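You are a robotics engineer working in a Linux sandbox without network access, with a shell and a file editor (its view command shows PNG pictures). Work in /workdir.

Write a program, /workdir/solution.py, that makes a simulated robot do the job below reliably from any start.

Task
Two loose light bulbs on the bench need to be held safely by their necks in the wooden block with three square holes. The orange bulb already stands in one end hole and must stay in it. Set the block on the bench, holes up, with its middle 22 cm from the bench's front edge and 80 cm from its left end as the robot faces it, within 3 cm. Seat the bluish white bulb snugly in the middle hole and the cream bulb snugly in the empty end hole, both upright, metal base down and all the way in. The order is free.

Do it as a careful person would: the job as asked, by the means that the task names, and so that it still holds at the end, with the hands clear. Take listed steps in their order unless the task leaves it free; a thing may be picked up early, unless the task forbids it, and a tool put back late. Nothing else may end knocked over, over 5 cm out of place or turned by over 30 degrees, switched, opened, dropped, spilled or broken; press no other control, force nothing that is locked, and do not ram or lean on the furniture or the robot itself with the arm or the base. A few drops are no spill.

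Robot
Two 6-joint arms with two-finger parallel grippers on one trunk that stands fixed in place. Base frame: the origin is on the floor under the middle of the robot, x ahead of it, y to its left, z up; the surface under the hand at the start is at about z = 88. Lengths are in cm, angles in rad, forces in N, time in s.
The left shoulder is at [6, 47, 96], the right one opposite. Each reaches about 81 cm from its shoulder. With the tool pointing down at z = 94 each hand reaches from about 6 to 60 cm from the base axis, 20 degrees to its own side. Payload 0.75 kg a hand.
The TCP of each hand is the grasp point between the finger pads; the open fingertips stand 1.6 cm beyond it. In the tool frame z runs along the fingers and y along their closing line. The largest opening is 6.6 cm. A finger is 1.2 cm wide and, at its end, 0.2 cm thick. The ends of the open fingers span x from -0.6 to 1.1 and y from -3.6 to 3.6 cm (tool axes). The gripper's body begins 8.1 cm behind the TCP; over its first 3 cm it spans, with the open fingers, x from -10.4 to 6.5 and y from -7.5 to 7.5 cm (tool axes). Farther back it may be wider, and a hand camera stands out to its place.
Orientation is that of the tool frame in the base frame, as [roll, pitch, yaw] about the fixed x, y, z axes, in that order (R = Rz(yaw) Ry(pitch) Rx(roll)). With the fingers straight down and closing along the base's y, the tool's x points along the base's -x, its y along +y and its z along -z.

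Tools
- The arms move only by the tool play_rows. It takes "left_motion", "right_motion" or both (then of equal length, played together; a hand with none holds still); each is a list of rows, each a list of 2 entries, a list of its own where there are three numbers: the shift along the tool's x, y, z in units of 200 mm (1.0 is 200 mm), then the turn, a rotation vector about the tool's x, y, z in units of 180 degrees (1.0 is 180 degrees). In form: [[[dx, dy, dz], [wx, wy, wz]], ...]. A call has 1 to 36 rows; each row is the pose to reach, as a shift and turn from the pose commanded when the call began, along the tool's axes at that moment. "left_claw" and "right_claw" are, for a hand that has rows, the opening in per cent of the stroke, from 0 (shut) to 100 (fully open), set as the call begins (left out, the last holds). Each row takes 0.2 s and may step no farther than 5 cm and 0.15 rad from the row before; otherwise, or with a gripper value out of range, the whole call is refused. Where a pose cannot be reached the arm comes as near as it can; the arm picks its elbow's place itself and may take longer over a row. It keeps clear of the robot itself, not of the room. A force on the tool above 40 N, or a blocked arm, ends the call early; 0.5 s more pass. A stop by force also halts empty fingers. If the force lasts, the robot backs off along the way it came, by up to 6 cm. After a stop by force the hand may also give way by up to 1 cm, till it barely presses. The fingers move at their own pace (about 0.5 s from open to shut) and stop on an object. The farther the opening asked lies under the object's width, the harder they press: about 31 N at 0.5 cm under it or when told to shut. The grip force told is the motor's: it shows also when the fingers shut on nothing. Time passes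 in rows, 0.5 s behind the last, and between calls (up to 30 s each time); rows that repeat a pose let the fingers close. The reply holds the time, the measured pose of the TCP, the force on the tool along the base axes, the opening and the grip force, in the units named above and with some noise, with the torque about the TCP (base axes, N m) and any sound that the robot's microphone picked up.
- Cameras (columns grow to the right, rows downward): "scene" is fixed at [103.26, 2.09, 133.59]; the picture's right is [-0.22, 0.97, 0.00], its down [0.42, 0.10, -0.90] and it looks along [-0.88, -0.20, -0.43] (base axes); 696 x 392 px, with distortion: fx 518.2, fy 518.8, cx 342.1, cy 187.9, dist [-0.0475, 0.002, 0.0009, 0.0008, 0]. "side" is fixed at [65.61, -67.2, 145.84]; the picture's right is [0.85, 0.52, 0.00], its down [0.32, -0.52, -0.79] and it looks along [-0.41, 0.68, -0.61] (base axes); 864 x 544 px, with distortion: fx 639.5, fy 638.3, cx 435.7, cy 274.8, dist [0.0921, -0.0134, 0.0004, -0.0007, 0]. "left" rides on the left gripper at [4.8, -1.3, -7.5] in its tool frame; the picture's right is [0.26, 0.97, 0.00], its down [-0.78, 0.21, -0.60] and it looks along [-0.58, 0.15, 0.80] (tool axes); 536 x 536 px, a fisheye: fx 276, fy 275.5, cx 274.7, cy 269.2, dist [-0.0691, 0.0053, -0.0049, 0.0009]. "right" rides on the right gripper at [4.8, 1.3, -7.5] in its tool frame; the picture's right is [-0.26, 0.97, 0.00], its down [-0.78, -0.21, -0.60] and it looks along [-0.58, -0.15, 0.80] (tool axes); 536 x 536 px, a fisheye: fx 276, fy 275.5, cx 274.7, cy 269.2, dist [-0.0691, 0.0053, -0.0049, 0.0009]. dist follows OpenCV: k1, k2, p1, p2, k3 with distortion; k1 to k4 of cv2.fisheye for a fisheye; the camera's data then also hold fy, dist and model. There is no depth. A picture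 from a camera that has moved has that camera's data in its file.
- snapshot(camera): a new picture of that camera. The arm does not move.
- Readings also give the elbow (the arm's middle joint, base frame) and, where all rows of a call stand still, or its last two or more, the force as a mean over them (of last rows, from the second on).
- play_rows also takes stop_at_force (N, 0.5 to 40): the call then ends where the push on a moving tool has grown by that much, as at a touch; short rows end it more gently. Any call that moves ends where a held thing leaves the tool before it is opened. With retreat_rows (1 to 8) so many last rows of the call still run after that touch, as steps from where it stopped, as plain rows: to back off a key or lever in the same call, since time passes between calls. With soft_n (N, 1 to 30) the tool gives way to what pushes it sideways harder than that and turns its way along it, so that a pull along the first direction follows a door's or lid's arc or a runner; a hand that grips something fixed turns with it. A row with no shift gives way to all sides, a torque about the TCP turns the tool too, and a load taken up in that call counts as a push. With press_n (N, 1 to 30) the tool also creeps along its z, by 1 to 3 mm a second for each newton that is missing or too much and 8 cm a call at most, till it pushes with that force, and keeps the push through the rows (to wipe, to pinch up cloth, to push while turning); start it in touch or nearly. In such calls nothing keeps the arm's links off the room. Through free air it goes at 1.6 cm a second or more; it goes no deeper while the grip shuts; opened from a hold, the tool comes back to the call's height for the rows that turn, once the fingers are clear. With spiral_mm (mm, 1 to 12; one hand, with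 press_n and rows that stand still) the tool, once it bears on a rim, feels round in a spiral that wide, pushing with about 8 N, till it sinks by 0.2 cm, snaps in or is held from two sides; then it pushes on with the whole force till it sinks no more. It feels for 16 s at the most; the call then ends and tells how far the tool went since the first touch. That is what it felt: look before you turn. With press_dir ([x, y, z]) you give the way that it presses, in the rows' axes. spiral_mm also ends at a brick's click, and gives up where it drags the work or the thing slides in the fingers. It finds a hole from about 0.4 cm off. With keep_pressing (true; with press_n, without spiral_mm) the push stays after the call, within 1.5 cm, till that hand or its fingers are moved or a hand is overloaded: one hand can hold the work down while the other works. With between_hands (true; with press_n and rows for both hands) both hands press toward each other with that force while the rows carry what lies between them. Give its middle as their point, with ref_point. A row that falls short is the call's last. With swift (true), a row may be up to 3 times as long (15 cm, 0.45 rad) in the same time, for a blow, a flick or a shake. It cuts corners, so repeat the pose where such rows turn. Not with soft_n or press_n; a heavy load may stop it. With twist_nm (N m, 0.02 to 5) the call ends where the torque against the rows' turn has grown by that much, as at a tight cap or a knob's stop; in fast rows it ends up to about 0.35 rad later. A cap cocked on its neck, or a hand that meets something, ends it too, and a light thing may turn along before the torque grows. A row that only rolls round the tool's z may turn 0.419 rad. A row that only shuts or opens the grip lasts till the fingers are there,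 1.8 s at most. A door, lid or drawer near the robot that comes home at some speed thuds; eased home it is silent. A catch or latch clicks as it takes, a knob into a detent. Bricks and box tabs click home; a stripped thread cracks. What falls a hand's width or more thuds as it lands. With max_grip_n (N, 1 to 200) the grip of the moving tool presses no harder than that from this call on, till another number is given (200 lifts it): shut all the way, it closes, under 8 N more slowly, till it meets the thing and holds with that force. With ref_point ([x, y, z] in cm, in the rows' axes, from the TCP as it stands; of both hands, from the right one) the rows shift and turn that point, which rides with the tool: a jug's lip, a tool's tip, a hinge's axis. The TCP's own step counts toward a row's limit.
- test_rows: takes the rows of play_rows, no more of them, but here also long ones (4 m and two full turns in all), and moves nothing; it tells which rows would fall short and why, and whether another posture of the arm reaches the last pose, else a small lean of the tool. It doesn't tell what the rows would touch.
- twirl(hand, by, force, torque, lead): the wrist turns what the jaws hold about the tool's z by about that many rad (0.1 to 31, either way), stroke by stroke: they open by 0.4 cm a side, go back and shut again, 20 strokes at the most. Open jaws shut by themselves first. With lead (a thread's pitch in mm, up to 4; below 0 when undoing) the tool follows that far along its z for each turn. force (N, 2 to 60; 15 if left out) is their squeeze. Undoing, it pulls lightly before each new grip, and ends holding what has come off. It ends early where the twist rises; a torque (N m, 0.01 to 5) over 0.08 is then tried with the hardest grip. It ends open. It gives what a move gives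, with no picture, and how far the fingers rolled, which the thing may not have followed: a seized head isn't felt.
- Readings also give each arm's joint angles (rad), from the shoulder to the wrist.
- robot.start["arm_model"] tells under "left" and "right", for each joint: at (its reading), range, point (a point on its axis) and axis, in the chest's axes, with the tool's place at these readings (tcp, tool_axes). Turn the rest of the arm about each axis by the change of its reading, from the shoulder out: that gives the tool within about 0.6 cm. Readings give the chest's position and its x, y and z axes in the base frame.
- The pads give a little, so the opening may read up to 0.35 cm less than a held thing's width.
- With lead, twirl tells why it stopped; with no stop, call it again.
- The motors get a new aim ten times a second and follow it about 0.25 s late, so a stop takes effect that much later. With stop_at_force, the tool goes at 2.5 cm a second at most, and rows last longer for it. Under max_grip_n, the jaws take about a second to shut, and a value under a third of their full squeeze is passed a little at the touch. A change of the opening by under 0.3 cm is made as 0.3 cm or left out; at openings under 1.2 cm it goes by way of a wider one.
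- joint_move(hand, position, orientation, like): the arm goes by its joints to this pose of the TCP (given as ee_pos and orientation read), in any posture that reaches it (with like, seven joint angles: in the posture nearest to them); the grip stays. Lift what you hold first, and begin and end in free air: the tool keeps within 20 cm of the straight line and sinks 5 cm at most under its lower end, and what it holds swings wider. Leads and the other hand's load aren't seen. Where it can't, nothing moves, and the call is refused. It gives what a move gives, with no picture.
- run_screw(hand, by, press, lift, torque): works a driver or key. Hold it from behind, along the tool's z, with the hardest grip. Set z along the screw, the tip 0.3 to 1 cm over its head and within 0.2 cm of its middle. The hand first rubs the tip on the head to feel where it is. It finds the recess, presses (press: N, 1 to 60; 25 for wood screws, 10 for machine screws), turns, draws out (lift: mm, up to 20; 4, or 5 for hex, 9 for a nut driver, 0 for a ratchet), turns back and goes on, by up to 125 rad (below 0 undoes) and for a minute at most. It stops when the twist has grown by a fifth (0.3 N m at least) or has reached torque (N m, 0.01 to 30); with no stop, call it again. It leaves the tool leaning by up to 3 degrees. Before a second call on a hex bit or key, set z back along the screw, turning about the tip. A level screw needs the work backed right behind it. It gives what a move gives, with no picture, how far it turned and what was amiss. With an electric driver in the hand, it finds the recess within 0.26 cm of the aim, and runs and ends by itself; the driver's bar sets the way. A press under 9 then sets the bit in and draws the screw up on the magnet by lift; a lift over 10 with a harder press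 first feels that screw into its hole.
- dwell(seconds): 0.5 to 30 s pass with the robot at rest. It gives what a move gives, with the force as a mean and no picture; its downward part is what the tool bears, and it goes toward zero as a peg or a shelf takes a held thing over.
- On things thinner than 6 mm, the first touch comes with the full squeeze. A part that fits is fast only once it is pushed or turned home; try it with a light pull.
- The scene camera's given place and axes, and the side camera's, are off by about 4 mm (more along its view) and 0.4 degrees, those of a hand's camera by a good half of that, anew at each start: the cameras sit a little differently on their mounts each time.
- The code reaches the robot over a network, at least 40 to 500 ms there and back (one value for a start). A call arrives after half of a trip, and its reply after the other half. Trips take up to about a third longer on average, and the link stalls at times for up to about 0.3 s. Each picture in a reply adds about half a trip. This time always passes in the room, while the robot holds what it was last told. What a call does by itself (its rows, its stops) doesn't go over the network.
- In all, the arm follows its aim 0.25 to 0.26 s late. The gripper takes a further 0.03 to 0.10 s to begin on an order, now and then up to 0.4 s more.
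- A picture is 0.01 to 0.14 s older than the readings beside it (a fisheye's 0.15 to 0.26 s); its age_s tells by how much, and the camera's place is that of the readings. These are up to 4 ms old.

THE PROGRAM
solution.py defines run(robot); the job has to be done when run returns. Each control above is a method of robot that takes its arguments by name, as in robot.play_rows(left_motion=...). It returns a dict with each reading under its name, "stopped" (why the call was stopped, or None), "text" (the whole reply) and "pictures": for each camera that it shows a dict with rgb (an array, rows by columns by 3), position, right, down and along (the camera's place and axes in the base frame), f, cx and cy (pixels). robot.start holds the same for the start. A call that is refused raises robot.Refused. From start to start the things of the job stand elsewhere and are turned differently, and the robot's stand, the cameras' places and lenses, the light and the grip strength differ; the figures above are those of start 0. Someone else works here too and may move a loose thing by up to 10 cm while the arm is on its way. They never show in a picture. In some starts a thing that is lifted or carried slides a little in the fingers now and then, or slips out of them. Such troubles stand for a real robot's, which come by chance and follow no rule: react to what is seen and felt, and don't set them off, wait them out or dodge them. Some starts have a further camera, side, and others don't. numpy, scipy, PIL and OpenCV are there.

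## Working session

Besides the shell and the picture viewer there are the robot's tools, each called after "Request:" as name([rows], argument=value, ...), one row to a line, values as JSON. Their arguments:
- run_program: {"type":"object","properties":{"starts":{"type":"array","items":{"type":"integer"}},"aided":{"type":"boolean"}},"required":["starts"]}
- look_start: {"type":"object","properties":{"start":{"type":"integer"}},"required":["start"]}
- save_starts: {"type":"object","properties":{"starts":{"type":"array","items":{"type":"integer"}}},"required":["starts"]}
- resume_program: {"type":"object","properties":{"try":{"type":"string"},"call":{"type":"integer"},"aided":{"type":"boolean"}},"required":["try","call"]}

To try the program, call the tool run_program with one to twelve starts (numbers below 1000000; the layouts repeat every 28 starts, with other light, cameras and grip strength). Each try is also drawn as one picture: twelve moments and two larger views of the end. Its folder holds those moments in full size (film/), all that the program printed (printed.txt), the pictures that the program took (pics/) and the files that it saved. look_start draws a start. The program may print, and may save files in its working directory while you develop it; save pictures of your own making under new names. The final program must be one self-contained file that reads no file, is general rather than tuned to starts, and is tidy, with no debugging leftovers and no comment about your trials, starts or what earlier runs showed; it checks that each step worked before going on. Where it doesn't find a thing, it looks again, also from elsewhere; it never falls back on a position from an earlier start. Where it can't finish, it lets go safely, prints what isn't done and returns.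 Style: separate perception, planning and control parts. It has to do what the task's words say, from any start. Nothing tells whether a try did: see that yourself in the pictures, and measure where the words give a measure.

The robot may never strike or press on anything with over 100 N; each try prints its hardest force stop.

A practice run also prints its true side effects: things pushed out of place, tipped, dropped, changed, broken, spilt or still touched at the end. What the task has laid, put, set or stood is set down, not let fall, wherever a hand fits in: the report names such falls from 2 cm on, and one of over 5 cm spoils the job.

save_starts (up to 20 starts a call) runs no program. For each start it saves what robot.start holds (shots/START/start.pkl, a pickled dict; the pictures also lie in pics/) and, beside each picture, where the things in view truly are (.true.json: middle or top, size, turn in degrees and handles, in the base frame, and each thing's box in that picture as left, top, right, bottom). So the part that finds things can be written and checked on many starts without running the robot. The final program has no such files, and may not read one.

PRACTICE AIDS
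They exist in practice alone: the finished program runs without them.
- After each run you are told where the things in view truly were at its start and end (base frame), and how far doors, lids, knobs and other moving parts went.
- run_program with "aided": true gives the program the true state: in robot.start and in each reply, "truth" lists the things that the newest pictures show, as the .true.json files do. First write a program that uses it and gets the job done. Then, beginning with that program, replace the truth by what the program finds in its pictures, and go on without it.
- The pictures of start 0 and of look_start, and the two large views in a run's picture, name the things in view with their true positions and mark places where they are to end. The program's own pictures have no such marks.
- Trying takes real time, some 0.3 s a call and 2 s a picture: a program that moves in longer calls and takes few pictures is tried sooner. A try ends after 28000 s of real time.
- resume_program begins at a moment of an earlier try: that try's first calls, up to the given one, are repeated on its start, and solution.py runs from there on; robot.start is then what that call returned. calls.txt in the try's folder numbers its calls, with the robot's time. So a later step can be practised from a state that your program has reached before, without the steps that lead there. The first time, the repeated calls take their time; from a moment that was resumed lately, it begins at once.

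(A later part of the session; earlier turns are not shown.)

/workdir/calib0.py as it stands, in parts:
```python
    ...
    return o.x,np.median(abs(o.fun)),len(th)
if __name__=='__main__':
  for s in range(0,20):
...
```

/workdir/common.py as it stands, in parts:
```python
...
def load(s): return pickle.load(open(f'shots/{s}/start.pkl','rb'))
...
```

```bash
cd /workdir; cat > explib.py <<'E'
import numpy as np, pickle, time
from scipy.spatial.transform import Rotation as Ro
SH={'left':np.array([6,47,96.]),'right':np.array([6,-47,96.])}
def toolR(az,tilt,roll=0):
    return Ro.from_euler('z',az).as_matrix()@Ro.from_euler('y',-tilt).as_matrix()@np.diag([-1,1,-1.])@Ro.from_euler('z',roll).as_matrix()
class Dev:
    def __init__(s,robot):
        s.r=robot; s.last=robot.start; s.n=0; s.log=[]
    def pose(s,h): return np.array(s.last[h+'_ee_pos']),Ro.from_euler('xyz',s.last[h+'_orientation']).as_matrix()
    def keep(s,tag,rep):
        s.last=rep; s.log.append((tag,rep)); return rep
    def move(s,h,p,R=None,step=3.,hold=1,claw=None,**kw):
        p0,R0=s.pose(h); R=R0 if R is None else R
        d=R0.T@(np.array(p)-p0); w=Ro.from_matrix(R0.T@R).as_rotvec()
        n=int(max(1,np.ceil(np.linalg.norm(d)/step),np.ceil(np.linalg.norm(w)/0.13)))
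        rows=[[list(d*k/n/20),list(w*k/n/np.pi)] for k in range(1,n+1)]; rows+=[rows[-1]]*hold
        a={h+'_motion':rows,**kw}
        if claw is not None: a[h+'_claw']=claw
        t=time.time(); rep=s.keep('move',s.r.play_rows(**a))
        p1,R1=s.pose(h)
        print(f"{h} n{n} t{rep['time_s']} to {np.round(p,2)} err {np.round(p1-p,2)} rot {np.round(np.degrees(Ro.from_matrix(R1@R.T).as_rotvec()),1)} F {rep[h+'_force']} op {rep[h+'_opening']} gf {rep[h+'_grasp_force']} stop {rep['stopped']} pics {list(rep['pictures'])} real {time.time()-t:.1f}")
        return rep
    def goto(s,h,p,R,it=2,**kw):
        for i in range(it): rep=s.move(h,p,R,**kw)
        return rep
    def snap(s,c,tag=''):
        return s.keep('snap '+c+' '+tag,s.r.snapshot(camera=c))
    def save(s): pickle.dump([('start',s.r.start)]+s.log,open('log.pkl','wb'))
def thing(rep,name):
    T=rep['truth']
    for t in T:
        if t['name']==name: return t
E
cat explib.py > solution.py; cat >> solution.py <<'E'
def run(robot):
    D=Dev(robot)
    print(type(robot.start['truth']), str(robot.start['truth'])[:300])
    print([a for a in dir(robot) if not a.startswith('_')])
    b=np.array(thing(robot.start,'warm white bulb')['centre']); b[2]=95.8
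    az=np.arctan2(b[1]+47,b[0]-6); R=toolR(az,np.radians(45))
    rep=D.goto('left',[30,47,112],toolR(0,0))
    print(rep['text'])
    for dist in (14,8,4):
        D.goto('right',b-R[:,2]*dist,R,it=3)
        D.snap('right',str(dist))
    D.snap('side'); D.snap('scene')
    for p,az,t in [([25,65,112],0.7,0),([25,70,112],0.9,0.3),([28,72,108],0.9,0.5)]:
        D.goto('left',p,toolR(az,t)); D.snap('left')
    D.save()
E
```

```text
(no output)
```

Request:
run_program(starts=[0], aided=true)

```text
start 0: the program crashed; ended at 10 s after 6 calls; force stops 0; side effects: none; picture: runs/004_start0/film.png
truly, at the start (base frame, cm): bulb holding block middle [52.4, -17.2, 89.4], turned 90.0 degrees; repair bench top top [63.0, -15.0, 88.0], turned -90.0 degrees; daylight bulb middle [39.7, -0.8, 93.3], turned -15.0 degrees; middle bulb block hole top [52.4, -17.2, 88.5], turned 90.0 degrees; warm white bulb middle [37.6, -27.9, 93.3], turned -86.0 degrees; right bulb block hole top [52.4, -25.2, 88.5], turned 90.0 degrees; amber bulb middle [52.4, -9.2, 93.8], turned 90.0 degrees; cable lug middle [60.0, -22.7, 88.6], turned 99.0 degrees; cartridge fuse middle [59.0, 3.7, 89.0], turned 78.0 degrees; cartridge fuse middle [60.0, -6.3, 89.0], turned 98.0 degrees; battery drawer middle [41.9, -15.0, 75.7], slid to 0.0 (shut 0.0, open 36.0); cable lug middle [64.5, -21.5, 88.6], turned 92.0 degrees; voltage test pen middle [58.5, 20.0, 88.8], turned -90.0 degrees; voltage test pen switch middle [58.5, 24.9, 89.9], turned to -20.0 degrees (shut -20.0, open 20.0); sleeved wire splice middle [62.5, -47.0, 88.3], turned 85.0 degrees; cable lug middle [69.0, -20.3, 88.6], turned 85.0 degrees
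truly, at the end (base frame, cm): bulb holding block middle [52.4, -17.2, 89.4], turned 90.0 degrees; repair bench top top [63.0, -15.0, 88.0], turned -90.0 degrees; daylight bulb middle [39.7, -0.8, 93.3], turned -15.0 degrees; middle bulb block hole top [52.4, -17.2, 88.5], turned 90.0 degrees; warm white bulb middle [37.6, -27.9, 93.3], turned -86.0 degrees; right bulb block hole top [52.4, -25.2, 88.5], turned 90.0 degrees; penlight cell middle [40.0, 51.0, 88.6], turned 170.0 degrees; remote battery bay spring contact middle [41.6, 58.0, 90.8], slid to -0.0 (shut 0.0, open 0.8); guest room remote middle [44.0, 58.0, 89.2], turned -90.0 degrees; guest room remote power key middle [50.8, 58.0, 89.9], slid to -0.0 (shut 0.0, open 0.3); sponge middle [36.0, 69.5, 89.6]; remote tester switch middle [47.2, 67.5, 91.9], turned to -20.0 degrees (shut -20.0, open 20.0); amber bulb middle [52.4, -9.2, 93.8], turned 90.0 degrees; guest room smoke alarm test key middle [58.5, 45.0, 91.1], slid to -0.0 (shut 0.0, open 0.3); cable lug middle [60.0, -22.7, 88.6], turned 99.0 degrees; battery drawer middle [41.9, -15.0, 75.7], slid to 0.0 (shut 0.0, open 36.0)
truly, parts that move: battery drawer slides from 0 (shut) to 360 (open) mm: 0 at the start, 0 to 0 on the way, 0 at the end; voltage test pen switch turns from -20 (shut) to 20 (open) degrees: -20 at the start, -20 to -20 on the way, -20 at the end; remote battery bay spring contact slides from 0 (shut) to 8 (open) mm: -0 at the start, -0 to -0 on the way, -0 at the end; guest room remote power key slides from 0 (shut) to 3 (open) mm: -0 at the start, -0 to -0 on the way, -0 at the end; remote tester switch turns from -20 (shut) to 20 (open) degrees: -20 at the start, -20 to -20 on the way, -20 at the end; guest room smoke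 alarm test key slides from 0 (shut) to 3 (open) mm: -0 at the start, -0 to -0 on the way, -0 at the end
'foot_top_z': [88.0, 90.8]}, {'name': 'repair bench top', 'top': [63.0, -15.0, 88.0], 'size': [172.0, 70.0], 'yaw': -90.0}, {'name': 'daylight bulb', 'centre': [39.7, -0.8, 93.3], 'size':
['Refused', 'start']
left n16 t4.2 to [ 30  47 112] err [ 0.27  0.24 -0.56] rot [-1.   0.8 -0.1] F [-1.1, -1.7, -8.7] op 6.6 gf 0.0 stop None pics [] real 3.3
left n1 t5.3 to [ 30  47 112] err [-0.02  0.07 -0.12] rot [-0.5  0.3 -0.1] F [5.1, 1.0, -3.0] op 6.6 gf 0.2 stop None pics [] real 0.8
time_s: 5.3
left_ee_pos: [29.98, 47.07, 111.88]
left_orientation: [-3.133, -0.005, 3.14]
left_force: [5.1, 1.0, -3.0]
left_moment: [-0.1, -0.06, -0.08]
left_opening: 6.6
left_grasp_force: 0.2
left_joint angles: [-0.01, -0.372, 0.0, 1.749, 0.009, 1.77, -0.012]
left_elbow: [0.69, 46.88, 126.08]
right_ee_pos: [33.12, -25.63, 109.59]
right_orientation: [-3.136, -0.005, -3.141]
right_force: [-0.3, 0.6, 0.4]
right_moment: [-0.07, 0.04, 0.01]
right_opening: 6.6
right_grasp_force: 0.1
right_joint angles: [0.668, -0.037, 0.0, 1.496, 0.0, 1.691, 0.667]
right_elbow: [9.8, -44.01, 126.19]
left joints allow a turn about the tool's z of: [2.967, -2.967]
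chest position: [-0.01, -0.0, 95.99]
chest axes: [[1.0, 0.0, 0.0], [0.0, 1.0, 0.0], [0.0, 0.0, 1.0]]
right n8 t7.8 to [ 29.13 -33.02 105.7 ] err [-0.05  0.18 -0.17] rot [0.  0.4 0.3] F [6.8, 8.2, 5.1] op 6.6 gf 0.1 stop None pics [] real 2.2
right n1 t8.9 to [ 29.13 -33.02 105.7 ] err [ 0.02 -0.15  0.  ] rot [-0.2 -0.2 -0.3] F [8.9, 2.8, 0.8] op 6.6 gf 0.0 stop None pics [] real 0.8
right n1 t10.0 to [ 29.13 -33.02 105.7 ] err [-0.04  0.   -0.02] rot [0.3 0.1 0.3] F [3.7, 5.1, 2.9] op 6.6 gf 0.2 stop None pics [] real 0.8
Traceback (most recent call last):
  File "solution.py", line 42, in run
    D.goto('right',b-R[:,2]*dist,R,it=3)
    ~~~~~~^^^^^^^^^^^^^^^^^^^^^^^^^^^^^^
  File "solution.py", line 24, in goto
    for i in range(it): rep=s.move(h,p,R,**kw)
                            ~~~~~~^^^^^^^^^^^^
  File "solution.py", line 13, in move
    p0,R0=s.pose(h); R=R0 if R is None else R
          ~~~~~~^^^
  File "solution.py", line 9, in pose
    def pose(s,h): return np.array(s.last[h+'_ee_pos']),Ro.from_euler('xyz',s.last[h+'_orientation']).as_matrix()
                                   ~~~~~~^^^^^^^^^^^^^
KeyError: 'right_ee_pos'
```

```bash
cd /workdir; sed -i "s/s.last=rep; s.log.append((tag,rep)); return rep/s.last={**s.last,**rep}; s.log.append((tag,s.last)); return rep/" explib.py solution.py; sed -i "s/    D.snap('side'); D.snap('scene')/    print({k:v for k,v in D.snap('side').items() if k not in ('pictures','truth')}); D.snap('scene')/" solution.py; sed -i "/print(rep\['text'\])/d; /robot.start\['truth'\])/d" solution.py
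```

```text
(no output)
```

Request:
run_program(starts=[0], aided=true)

```text
start 0: the program ran to its end; ended at 28 s after 25 calls; force stops 0; side effects: none; picture: runs/005_start0/film.png
truly, at the start (base frame, cm): bulb holding block middle [52.4, -17.2, 89.4], turned 90.0 degrees; repair bench top top [63.0, -15.0, 88.0], turned -90.0 degrees; daylight bulb middle [39.7, -0.8, 93.3], turned -15.0 degrees; middle bulb block hole top [52.4, -17.2, 88.5], turned 90.0 degrees; warm white bulb middle [37.6, -27.9, 93.3], turned -86.0 degrees; right bulb block hole top [52.4, -25.2, 88.5], turned 90.0 degrees; amber bulb middle [52.4, -9.2, 93.8], turned 90.0 degrees; cable lug middle [60.0, -22.7, 88.6], turned 99.0 degrees; cartridge fuse middle [59.0, 3.7, 89.0], turned 78.0 degrees; cartridge fuse middle [60.0, -6.3, 89.0], turned 98.0 degrees; battery drawer middle [41.9, -15.0, 75.7], slid to 0.0 (shut 0.0, open 36.0); cable lug middle [64.5, -21.5, 88.6], turned 92.0 degrees; voltage test pen middle [58.5, 20.0, 88.8], turned -90.0 degrees; voltage test pen switch middle [58.5, 24.9, 89.9], turned to -20.0 degrees (shut -20.0, open 20.0); sleeved wire splice middle [62.5, -47.0, 88.3], turned 85.0 degrees; cable lug middle [69.0, -20.3, 88.6], turned 85.0 degrees
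truly, at the end (base frame, cm): bulb holding block middle [52.4, -17.2, 89.4], turned 90.0 degrees; repair bench top top [63.0, -15.0, 88.0], turned -90.0 degrees; daylight bulb middle [39.7, -0.8, 93.3], turned -15.0 degrees; middle bulb block hole top [52.4, -17.2, 88.5], turned 90.0 degrees; warm white bulb middle [29.7, -34.8, 90.4], turned -58.0 degrees; right bulb block hole top [52.4, -25.2, 88.5], turned 90.0 degrees; sponge middle [36.0, 69.5, 89.6]; remote tester switch middle [47.2, 67.5, 91.9], turned to -20.0 degrees (shut -20.0, open 20.0); remote battery bay spring contact middle [41.6, 58.0, 90.8], slid to -0.0 (shut 0.0, open 0.8); amber bulb middle [52.4, -9.2, 93.8], turned 90.0 degrees; cable lug middle [60.0, -22.7, 88.6], turned 99.0 degrees; guest room remote middle [44.0, 58.0, 89.2], turned -90.0 degrees; remote tester middle [50.0, 69.0, 89.7], turned -90.0 degrees; penlight cell middle [40.0, 51.0, 88.6], turned 170.0 degrees; cable lug middle [64.5, -21.5, 88.6], turned 92.0 degrees; guest room remote power key middle [50.8, 58.0, 89.9], slid to -0.0 (shut 0.0, open 0.3)
truly, parts that move: battery drawer slides from 0 (shut) to 360 (open) mm: 0 at the start, 0 to 0 on the way, 0 at the end; voltage test pen switch turns from -20 (shut) to 20 (open) degrees: -20 at the start, -20 to -20 on the way, -20 at the end; remote battery bay spring contact slides from 0 (shut) to 8 (open) mm: -0 at the start, -0 to -0 on the way, -0 at the end; guest room remote power key slides from 0 (shut) to 3 (open) mm: -0 at the start, -0 to -0 on the way, -0 at the end; remote tester switch turns from -20 (shut) to 20 (open) degrees: -20 at the start, -20 to -20 on the way, -20 at the end; guest room smoke alarm test key slides from 0 (shut) to 3 (open)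 mm: -0 at the start, -0 to -0 on the way, -0 at the end
['Refused', 'start']
left n16 t4.2 to [ 30  47 112] err [ 0.31  0.27 -0.62] rot [-1.2  0.9 -0.1] F [-0.2, -1.7, -8.5] op 6.6 gf 0.0 stop None pics [] real 3.1
left n1 t5.3 to [ 30  47 112] err [ 0.03  0.08 -0.15] rot [-0.3  0.4 -0.1] F [3.2, 0.9, -7.6] op 6.6 gf 0.2 stop None pics [] real 0.8
right n8 t7.8 to [ 29.13 -33.02 105.7 ] err [-0.07  0.17 -0.15] rot [-0.1  0.3  0. ] F [6.8, 8.3, 5.1] op 6.6 gf 0.1 stop None pics [] real 2.1
right n1 t8.9 to [ 29.13 -33.02 105.7 ] err [-0.02 -0.05  0.04] rot [ 0.1 -0.   0.2] F [7.8, 7.7, 5.1] op 6.6 gf 0.1 stop None pics [] real 0.8
right n1 t10.0 to [ 29.13 -33.02 105.7 ] err [ 0.01 -0.13  0.  ] rot [ 0.2  0.  -0.3] F [6.9, 2.6, 5.0] op 6.6 gf 0.2 stop None pics [] real 0.8
right n3 t11.8 to [ 32.76 -30.83 101.46] err [ 0.1  -0.02  0.61] rot [ 0.4 -0.8 -0. ] F [-1.5, -1.0, 6.8] op 6.6 gf 0.1 stop None pics [] real 1.3
right n1 t12.8 to [ 32.76 -30.83 101.46] err [ 0.01 -0.05 -0.01] rot [ 0.1 -0.2 -0.1] F [-1.5, -1.2, 6.9] op 6.6 gf 0.1 stop None pics [] real 1.2
right n1 t13.9 to [ 32.76 -30.83 101.46] err [-0.03  0.05 -0.09] rot [-0.1 -0.   0.5] F [-2.9, 0.7, 2.1] op 6.6 gf 0.0 stop None pics [] real 0.8
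right n2 t15.6 to [ 35.18 -29.36  98.63] err [-0.24 -0.16 -0.45] rot [-0.6  0.7 -0.2] F [-7.6, -5.8, -0.2] op 6.6 gf 0.1 stop None pics [] real 1.1
right n1 t16.9 to [ 35.18 -29.36  98.63] err [-0.03  0.1  -0.06] rot [ 0.3  0.2 -0. ] F [-7.3, -4.2, -1.3] op 6.6 gf 0.0 stop None pics [] real 1.0
right n1 t17.9 to [ 35.18 -29.36  98.63] err [0.03 0.1  0.02] rot [0.  0.  0.1] F [-7.3, -3.8, -4.8] op 6.6 gf 0.0 stop None pics [] real 1.1
{'stopped': None, 'text': 'taken', 'taken': ''}
left n7 t21.2 to [ 25  65 112] err [-0.73 -0.24  0.05] rot [-0.6 -0.9  0.1] F [-7.2, -6.3, -6.5] op 6.6 gf 0.1 stop None pics [] real 1.9
left n1 t22.3 to [ 25  65 112] err [-0.03  0.02  0.02] rot [-0.2 -0.1  0.2] F [-8.2, -7.5, -9.3] op 6.6 gf 0.1 stop None pics [] real 0.9
left n3 t24.1 to [ 25  70 112] err [ 0.47  0.43 -0.35] rot [-0.5  0.7 -0.5] F [9.4, 10.0, 8.4] op 6.6 gf 0.0 stop None pics [] real 1.2
left n1 t25.2 to [ 25  70 112] err [ 0.04  0.04 -0.05] rot [-0.1  0.   0.3] F [7.8, 7.0, 6.0] op 6.6 gf 0.0 stop None pics [] real 1.1
left n2 t26.8 to [ 28  72 108] err [-0.08  0.17  0.17] rot [-0.1 -0.  -0. ] F [6.3, 10.6, 6.1] op 6.6 gf 0.0 stop None pics [] real 1.1
left n1 t27.9 to [ 28  72 108] err [-0.07  0.06 -0.06] rot [-0.1  0.  -0. ] F [7.6, 10.4, 7.2] op 6.6 gf 0.0 stop None pics [] real 0.9
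```

View /workdir/runs/005_start0/film.png

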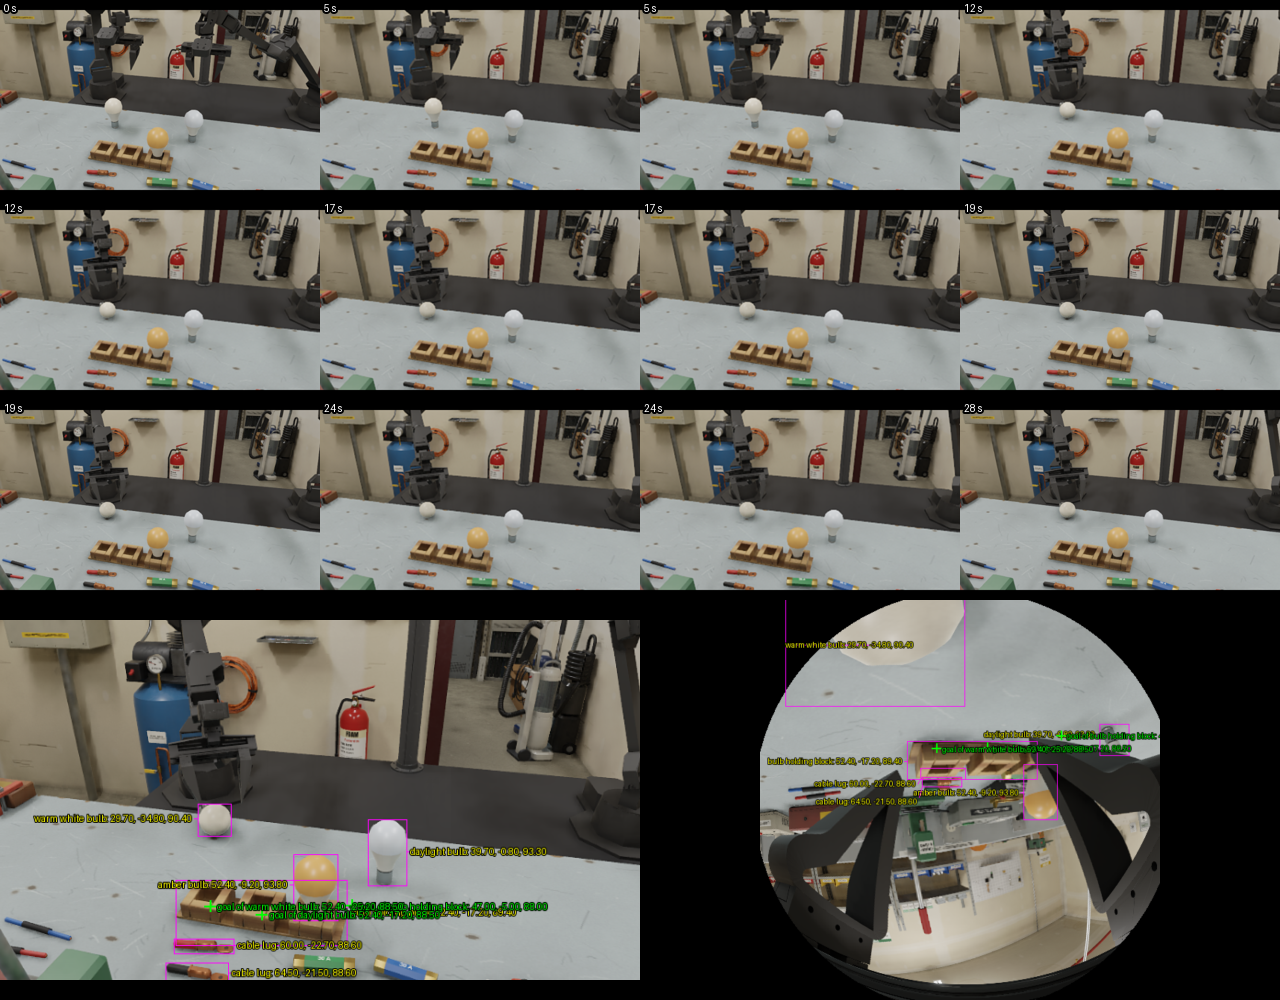

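```bash
cd /workdir; ls -R runs/005_start0 | head -60; cat runs/005_start0/calls.txt | cut -c1-150 | head -8; cat > tile.py <<'E'
import sys,cv2,numpy as np
def tile(ims,cols,out,labels=None):
    h=max(i.shape[0] for i in ims); w=max(i.shape[1] for i in ims)
    rows=(len(ims)+cols-1)//cols
    M=np.zeros((rows*h,cols*w,3),np.uint8)
    for k,i in enumerate(ims):
        i=np.ascontiguousarray(i).copy()
        if labels: cv2.putText(i,str(labels[k]),(3,16),0,0.5,(0,255,255),1)
        M[k//cols*h:k//cols*h+i.shape[0],k%cols*w:k%cols*w+i.shape[1]]=i
    cv2.imwrite(out,M)
if __name__=='__main__':
    cols=int(sys.argv[1]); sc=float(sys.argv[2]); fs=sys.argv[3:]
    tile([cv2.resize(cv2.imread(f),None,fx=sc,fy=sc,interpolation=cv2.INTER_AREA) for f in fs],cols,'tmp/a.png',[f.split('/')[-1] for f in fs])
E
python3 tile.py 3 1 $(ls runs/005_start0/pics/*right.png | tail -3) $(ls runs/005_start0/pics/*left.png | tail -3)
```

```text
runs/005_start0:
calls.txt
film
film.png
log.pkl
pics
printed.txt
solution.py

runs/005_start0/film:
00_0s.png
01_5s.png
02_5s.png
03_12s.png
04_12s.png
05_17s.png
06_17s.png
07_19s.png
08_19s.png
09_24s.png
10_24s.png
11_28s.png

runs/005_start0/pics:
000_left.json
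000_left.png
000_right.json
000_right.png
000_scene.json
000_scene.png
000_side.json
000_side.png
007_right.json
007_right.png
012_right.json
012_right.png
017_right.json
017_right.png
018_side.json
018_side.png
019_scene.json
019_scene.png
022_left.json
022_left.png
026_left.json
026_left.png
029_left.json
029_left.png
1 4.2 s play_rows
2 5.3 s play_rows
3 7.8 s play_rows
4 8.9 s play_rows
5 10.0 s play_rows
6 10.2 s snapshot
7 11.8 s play_rows
8 12.8 s play_rows
```

View /workdir/tmp/a.png

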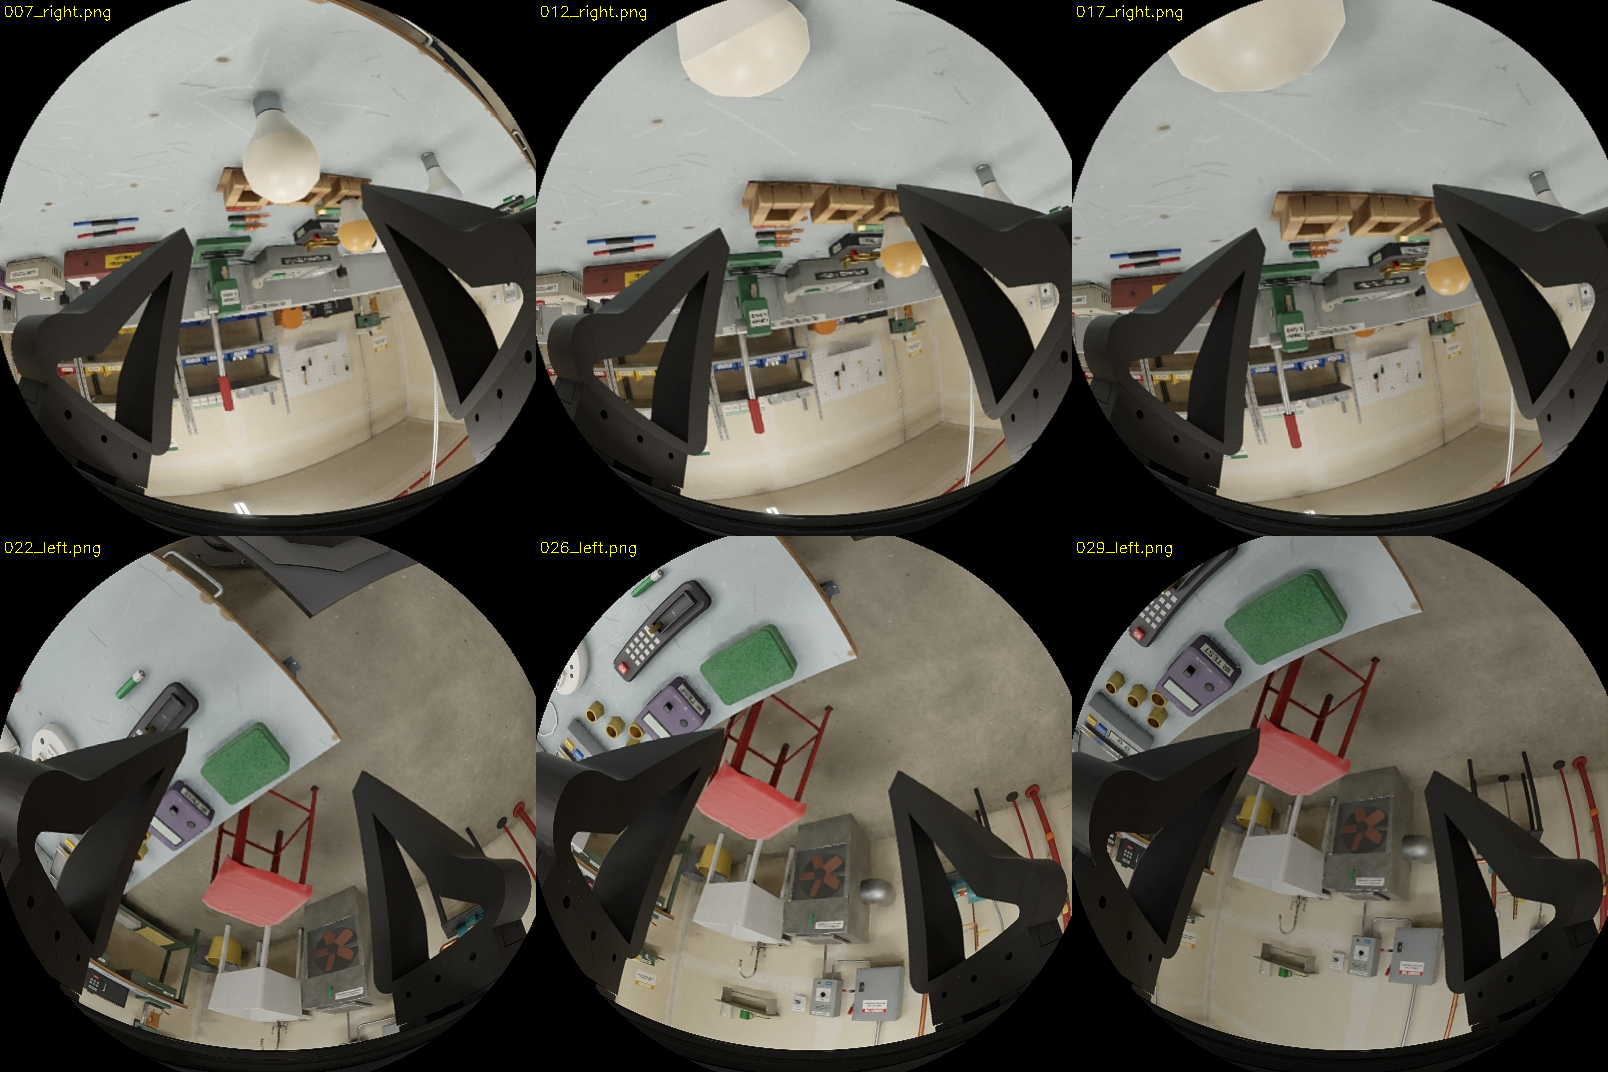

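```bash
cd /workdir; python3 -c "
import pickle
L=pickle.load(open('runs/005_start0/log.pkl','rb'))
for tag,r in L[:16]:
    print(tag,r['time_s'],[(t['centre'],t.get('tilt'),t.get('yaw')) for t in r.get('truth',[]) if 'warm' in t['name']], r['text'][-60:].replace('\n',' ') if 'sound' in r['text'] else '', [k for k in r if 'sound' in k])
"
cat explib.py > solution.py; cat >> solution.py <<'E'
def brief(D):
    return ' '.join(f"{t['name'][:5]} {t['centre']} tilt{t.get('tilt')}" for t in D.last['truth'] if t['name'] in('warm white bulb','daylight bulb','bulb holding block'))
def run(robot):
    D=Dev(robot)
    import io,contextlib
    b=np.array(thing(robot.start,'warm white bulb')['centre']); b[2]=95.8
    az=np.arctan2(b[1]+47,b[0]-6); R=toolR(az,np.radians(45))
    old=brief(D); print(old)
    for dist in (20,17,14,12,10,9,8,8,8):
        with contextlib.redirect_stdout(io.StringIO()): D.goto('right',b-R[:,2]*dist,R,it=1)
        if brief(D)!=old: old=brief(D); print(dist,D.last['time_s'],old,[l for l in D.last['text'].split('\n') if 'sound' in l or 'heard' in l])
E
```

```text
start 0.0 [([37.6, -27.9, 93.3], 0, -86.0)]  []
move 4.2 [([37.6, -27.9, 93.3], 0, -86.0)]  []
move 5.3 [([37.6, -27.9, 93.3], 0, -86.0)]  []
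move 7.8 [([37.6, -27.9, 93.3], 0, -86.0)]  []
move 8.9 [([37.6, -27.9, 93.3], 0, -86.0)]  []
move 10.0 [([37.6, -27.9, 93.3], 0, -86.0)]  []
snap right 14 10.0 [([37.6, -27.9, 93.3], 0, -86.0)]  []
move 11.8 [([29.8, -34.7, 90.4], 78, -58.0)]  []
move 12.8 [([29.7, -34.8, 90.4], 78, -58.0)]  []
move 13.9 [([29.7, -34.8, 90.4], 78, -58.0)]  []
snap right 8 13.9 [([29.7, -34.8, 90.4], 78, -58.0)]  []
move 15.6 [([29.7, -34.8, 90.4], 78, -58.0)]  []
move 16.9 [([29.7, -34.8, 90.4], 78, -58.0)]  []
move 17.9 [([29.7, -34.8, 90.4], 78, -58.0)]  []
snap right 4 17.9 [([29.7, -34.8, 90.4], 78, -58.0)]  []
snap side  17.9 [([29.7, -34.8, 90.4], 78, -58.0)]  []
```

Request:
run_program(starts=[0], aided=true)

```text
start 0: the program ran to its end; ended at 12 s after 9 calls; force stops 0; side effects: none; picture: runs/006_start0/film.png
truly, at the start (base frame, cm): bulb holding block middle [52.4, -17.2, 89.4], turned 90.0 degrees; repair bench top top [63.0, -15.0, 88.0], turned -90.0 degrees; daylight bulb middle [39.7, -0.8, 93.3], turned -15.0 degrees; middle bulb block hole top [52.4, -17.2, 88.5], turned 90.0 degrees; warm white bulb middle [37.6, -27.9, 93.3], turned -86.0 degrees; right bulb block hole top [52.4, -25.2, 88.5], turned 90.0 degrees; amber bulb middle [52.4, -9.2, 93.8], turned 90.0 degrees; cable lug middle [60.0, -22.7, 88.6], turned 99.0 degrees; cartridge fuse middle [59.0, 3.7, 89.0], turned 78.0 degrees; cartridge fuse middle [60.0, -6.3, 89.0], turned 98.0 degrees; battery drawer middle [41.9, -15.0, 75.7], slid to 0.0 (shut 0.0, open 36.0); cable lug middle [64.5, -21.5, 88.6], turned 92.0 degrees; voltage test pen middle [58.5, 20.0, 88.8], turned -90.0 degrees; voltage test pen switch middle [58.5, 24.9, 89.9], turned to -20.0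 degrees (shut -20.0, open 20.0); sleeved wire splice middle [62.5, -47.0, 88.3], turned 85.0 degrees; cable lug middle [69.0, -20.3, 88.6], turned 85.0 degrees
truly, at the end (base frame, cm): bulb holding block middle [52.4, -17.2, 89.4], turned 90.0 degrees; repair bench top top [63.0, -15.0, 88.0], turned -90.0 degrees; daylight bulb middle [39.7, -0.8, 93.3], turned -15.0 degrees; middle bulb block hole top [52.4, -17.2, 88.5], turned 90.0 degrees; warm white bulb middle [37.6, -27.9, 93.3], turned -86.0 degrees; right bulb block hole top [52.4, -25.2, 88.5], turned 90.0 degrees; amber bulb middle [52.4, -9.2, 93.8], turned 90.0 degrees; cable lug middle [60.0, -22.7, 88.6], turned 99.0 degrees; battery drawer middle [41.9, -15.0, 75.7], slid to 0.0 (shut 0.0, open 36.0); cartridge fuse middle [59.0, 3.7, 89.0], turned 78.0 degrees; cable lug middle [64.5, -21.5, 88.6], turned 92.0 degrees; sleeved wire splice middle [62.5, -47.0, 88.3], turned 85.0 degrees; cartridge fuse middle [60.0, -6.3, 89.0], turned 98.0 degrees; cable lug middle [69.0, -20.3, 88.6], turned 85.0 degrees; voltage test pen middle [58.5, 20.0, 88.8], turned -90.0 degrees; sleeved wire splice middle [67.0, -48.0, 88.3], turned 94.0 degrees
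truly, parts that move: battery drawer slides from 0 (shut) to 360 (open) mm: 0 at the start, 0 to 0 on the way, 0 at the end; voltage test pen switch turns from -20 (shut) to 20 (open) degrees: -20 at the start, -20 to -20 on the way, -20 at the end; fuse tester switch turns from -20 (shut) to 20 (open) degrees: -20 at the start, -20 to -20 on the way, -20 at the end
bulb  [52.4, -17.2, 89.4] tilt0 dayli [39.7, -0.8, 93.3] tilt0 warm  [37.6, -27.9, 93.3] tilt0
```

```bash
cd /workdir; cat explib.py > solution.py; cat >> solution.py <<'E'
def brief(D):
    return ' '.join(f"{t['name'][:5]} {t['centre']} tilt{t.get('tilt')}" for t in D.last['truth'] if t['name'] in('warm white bulb',))
def run(robot):
    D=Dev(robot)
    import io,contextlib
    b=np.array([37.6,-27.9,95.8])
    az=np.arctan2(b[1]+47,b[0]-6); R=toolR(az,np.radians(45))
    old=''
    for dist in (13.5,13,12.5,12,11,10,9,8,8,8):
        with contextlib.redirect_stdout(io.StringIO()): D.goto('right',b-R[:,2]*dist,R,it=1,hold=0)
        print(dist,D.last['time_s'],brief(D),[l for l in D.last['text'].split('\n') if 'sound' in l or 'heard' in l])
E
```

```text
(no output)
```

Request:
resume_program(try="runs/005_start0", call=5, aided=true)

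```text
start 0: the program ran to its end; ended at 19 s after 10 calls; force stops 0; side effects: none; picture: runs/007_start0/film.png
truly, at the start (base frame, cm): bulb holding block middle [52.4, -17.2, 89.4], turned 90.0 degrees; repair bench top top [63.0, -15.0, 88.0], turned -90.0 degrees; daylight bulb middle [39.7, -0.8, 93.3], turned -15.0 degrees; middle bulb block hole top [52.4, -17.2, 88.5], turned 90.0 degrees; warm white bulb middle [37.6, -27.9, 93.3], turned -86.0 degrees; right bulb block hole top [52.4, -25.2, 88.5], turned 90.0 degrees; amber bulb middle [52.4, -9.2, 93.8], turned 90.0 degrees; cable lug middle [60.0, -22.7, 88.6], turned 99.0 degrees; cartridge fuse middle [59.0, 3.7, 89.0], turned 78.0 degrees; cartridge fuse middle [60.0, -6.3, 89.0], turned 98.0 degrees; battery drawer middle [41.9, -15.0, 75.7], slid to 0.0 (shut 0.0, open 36.0); cable lug middle [64.5, -21.5, 88.6], turned 92.0 degrees; voltage test pen middle [58.5, 20.0, 88.8], turned -90.0 degrees; voltage test pen switch middle [58.5, 24.9, 89.9], turned to -20.0 degrees (shut -20.0, open 20.0); sleeved wire splice middle [62.5, -47.0, 88.3], turned 85.0 degrees; cable lug middle [69.0, -20.3, 88.6], turned 85.0 degrees
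truly, at the end (base frame, cm): bulb holding block middle [52.4, -17.2, 89.4], turned 90.0 degrees; repair bench top top [63.0, -15.0, 88.0], turned -90.0 degrees; daylight bulb middle [39.7, -0.8, 93.3], turned -15.0 degrees; middle bulb block hole top [52.4, -17.2, 88.5], turned 90.0 degrees; warm white bulb middle [29.7, -34.8, 90.4], turned -58.0 degrees; right bulb block hole top [52.4, -25.2, 88.5], turned 90.0 degrees; penlight cell middle [40.0, 51.0, 88.6], turned 170.0 degrees; remote battery bay spring contact middle [41.6, 58.0, 90.8], slid to -0.0 (shut 0.0, open 0.8); guest room remote middle [44.0, 58.0, 89.2], turned -90.0 degrees; amber bulb middle [52.4, -9.2, 93.8], turned 90.0 degrees; cable lug middle [60.0, -22.7, 88.6], turned 99.0 degrees; battery drawer middle [41.9, -15.0, 75.7], slid to 0.0 (shut 0.0, open 36.0); guest room remote power key middle [50.8, 58.0, 89.9], slid to -0.0 (shut 0.0, open 0.3); sponge middle [36.0, 69.5, 89.6]; remote tester switch middle [47.2, 67.5, 91.9], turned to -20.0 degrees (shut -20.0, open 20.0); cable lug middle [64.5, -21.5, 88.6], turned 92.0 degrees
truly, parts that move: battery drawer slides from 0 (shut) to 360 (open) mm: 0 at the start, 0 to 0 on the way, 0 at the end; voltage test pen switch turns from -20 (shut) to 20 (open) degrees: -20 at the start, -20 to -20 on the way, -20 at the end; remote battery bay spring contact slides from 0 (shut) to 8 (open) mm: -0 at the start, -0 to -0 on the way, -0 at the end; guest room remote power key slides from 0 (shut) to 3 (open) mm: -0 at the start, -0 to -0 on the way, -0 at the end; remote tester switch turns from -20 (shut) to 20 (open) degrees: -20 at the start, -20 to -20 on the way, -20 at the end; guest room smoke alarm test key slides from 0 (shut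) to 3 (open) mm: -0 at the start, -0 to -0 on the way, -0 at the end
13.5 10.9 warm  [37.6, -27.9, 93.3] tilt0 []
13 11.9 warm  [37.6, -27.9, 93.3] tilt0 []
12.5 12.8 warm  [37.6, -27.9, 93.3] tilt0 []
12 13.7 warm  [37.6, -27.9, 93.3] tilt0 []
11 14.5 warm  [34.8, -30.4, 93.2] tilt45 []
10 15.4 warm  [29.7, -34.8, 90.4] tilt78 []
9 16.3 warm  [29.7, -34.8, 90.4] tilt78 []
8 17.2 warm  [29.7, -34.8, 90.4] tilt78 []
8 18.1 warm  [29.7, -34.8, 90.4] tilt78 []
8 19.0 warm  [29.7, -34.8, 90.4] tilt78 []
```

```bash
cd /workdir; sed -i 's/^        print(f"{h} n{n}/        if s.v: print(f"{h} n{n}/; s/s.n=0;/s.n=0; s.v=False;/' explib.py; cat explib.py > solution.py; cat >> solution.py <<'E'
def st(D,name):
    t=thing(D.last,name)
    return t
def run(robot):
    D=Dev(robot)
    blk=np.array(thing(robot.start,'bulb holding block')['centre'])
    for h in('left','right'):
        p,R=D.pose(h); D.move(h,p+[0,0,5],R)
    D.goto('left',[25,62,114],toolR(0.6,0),it=1); D.snap('left','corner')
    for h,name,hole,park in (('right','warm white bulb',blk+[0,-8,0],[28,-42,114]),('left','daylight bulb',blk,[28,42,114])):
        t=st(D,name) or thing(robot.start,name); b=np.array(t['centre']); b[2]=95.8
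        az=np.arctan2(*(b-SH[h])[1::-1]); R=toolR(az,np.radians(45))
        D.goto(h,b-R[:,2]*14+[0,0,5],R,it=1); D.snap(h,'far')
        D.goto(h,b-R[:,2]*7,R); D.snap(h,'near')
        t=st(D,name); print(name,t and (t['centre'],t['tilt']))
        if t is None or t['tilt']>10 or np.linalg.norm((t['centre']-b)[:2])>0.5:
            print('DISTURBED'); D.goto(h,b+[0,0,12],toolR(az,0.3),it=1); D.snap(h,'lying'); D.snap('scene','lying');D.goto(h,park,toolR(0,0),it=1); continue
        D.goto(h,b-R[:,2]*4,R,step=1.5); D.goto(h,b,R,step=1); D.snap(h,'around')
        t=st(D,name); print(' around',t and (t['centre'],t['tilt']))
        D.move(h,D.pose(h)[0],claw=0,hold=6,max_grip_n=15)
        t=st(D,name); print(' shut',t and (t['centre'],t['tilt']),D.last[h+'_opening'],D.last[h+'_grasp_force'])
        D.goto(h,b+[0,0,4.5],R,step=1.5); D.snap(h,'held')
        t=st(D,name); print(' held',t and (t['centre'],t['tilt']),D.last[h+'_opening'],D.pose(h)[0])
        az=np.arctan2(*(hole-SH[h])[1::-1]); R=toolR(az,np.radians(45))
        tg=np.array([hole[0],hole[1],95.8+4.5])
        if h=='left': D.goto(h,tg+[-8,0,0],R,step=1.5,it=1)
        D.goto(h,tg,R,step=1.5); D.snap(h,'above')
        t=st(D,name); print(' above',t and (t['centre'],t['tilt']),D.pose(h)[0],hole)
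        if t is None: continue
        tg[:2]+=hole[:2]-t['centre'][:2]; tg[2]+=91.4+5.3-t['centre'][2]
        D.goto(h,tg,R,step=1.5); D.snap(h,'above2')
        t=st(D,name); print(' above2',t and (t['centre'],t['tilt']),D.pose(h)[0],D.last[h+'_force'])
        D.move(h,tg-[0,0,3.3],R,step=0.4,stop_at_force=10); D.snap(h,'in')
        t=st(D,name); print(' in',t and (t['centre'],t['tilt']),D.pose(h)[0],D.last[h+'_force'],D.last['stopped'])
        D.move(h,D.pose(h)[0],claw=100,hold=4)
        D.move(h,D.pose(h)[0]-R[:,2]*9,R,step=1.5); D.snap(h,'out')
        t=st(D,name); print(' out',t and (t['centre'],t['tilt']))
        D.move(h,D.pose(h)[0]+[0,0,8],R); D.goto(h,park,toolR(0,0),it=1)
    D.snap('scene','end')
    D.save()
E
```

```text
(no output)
```

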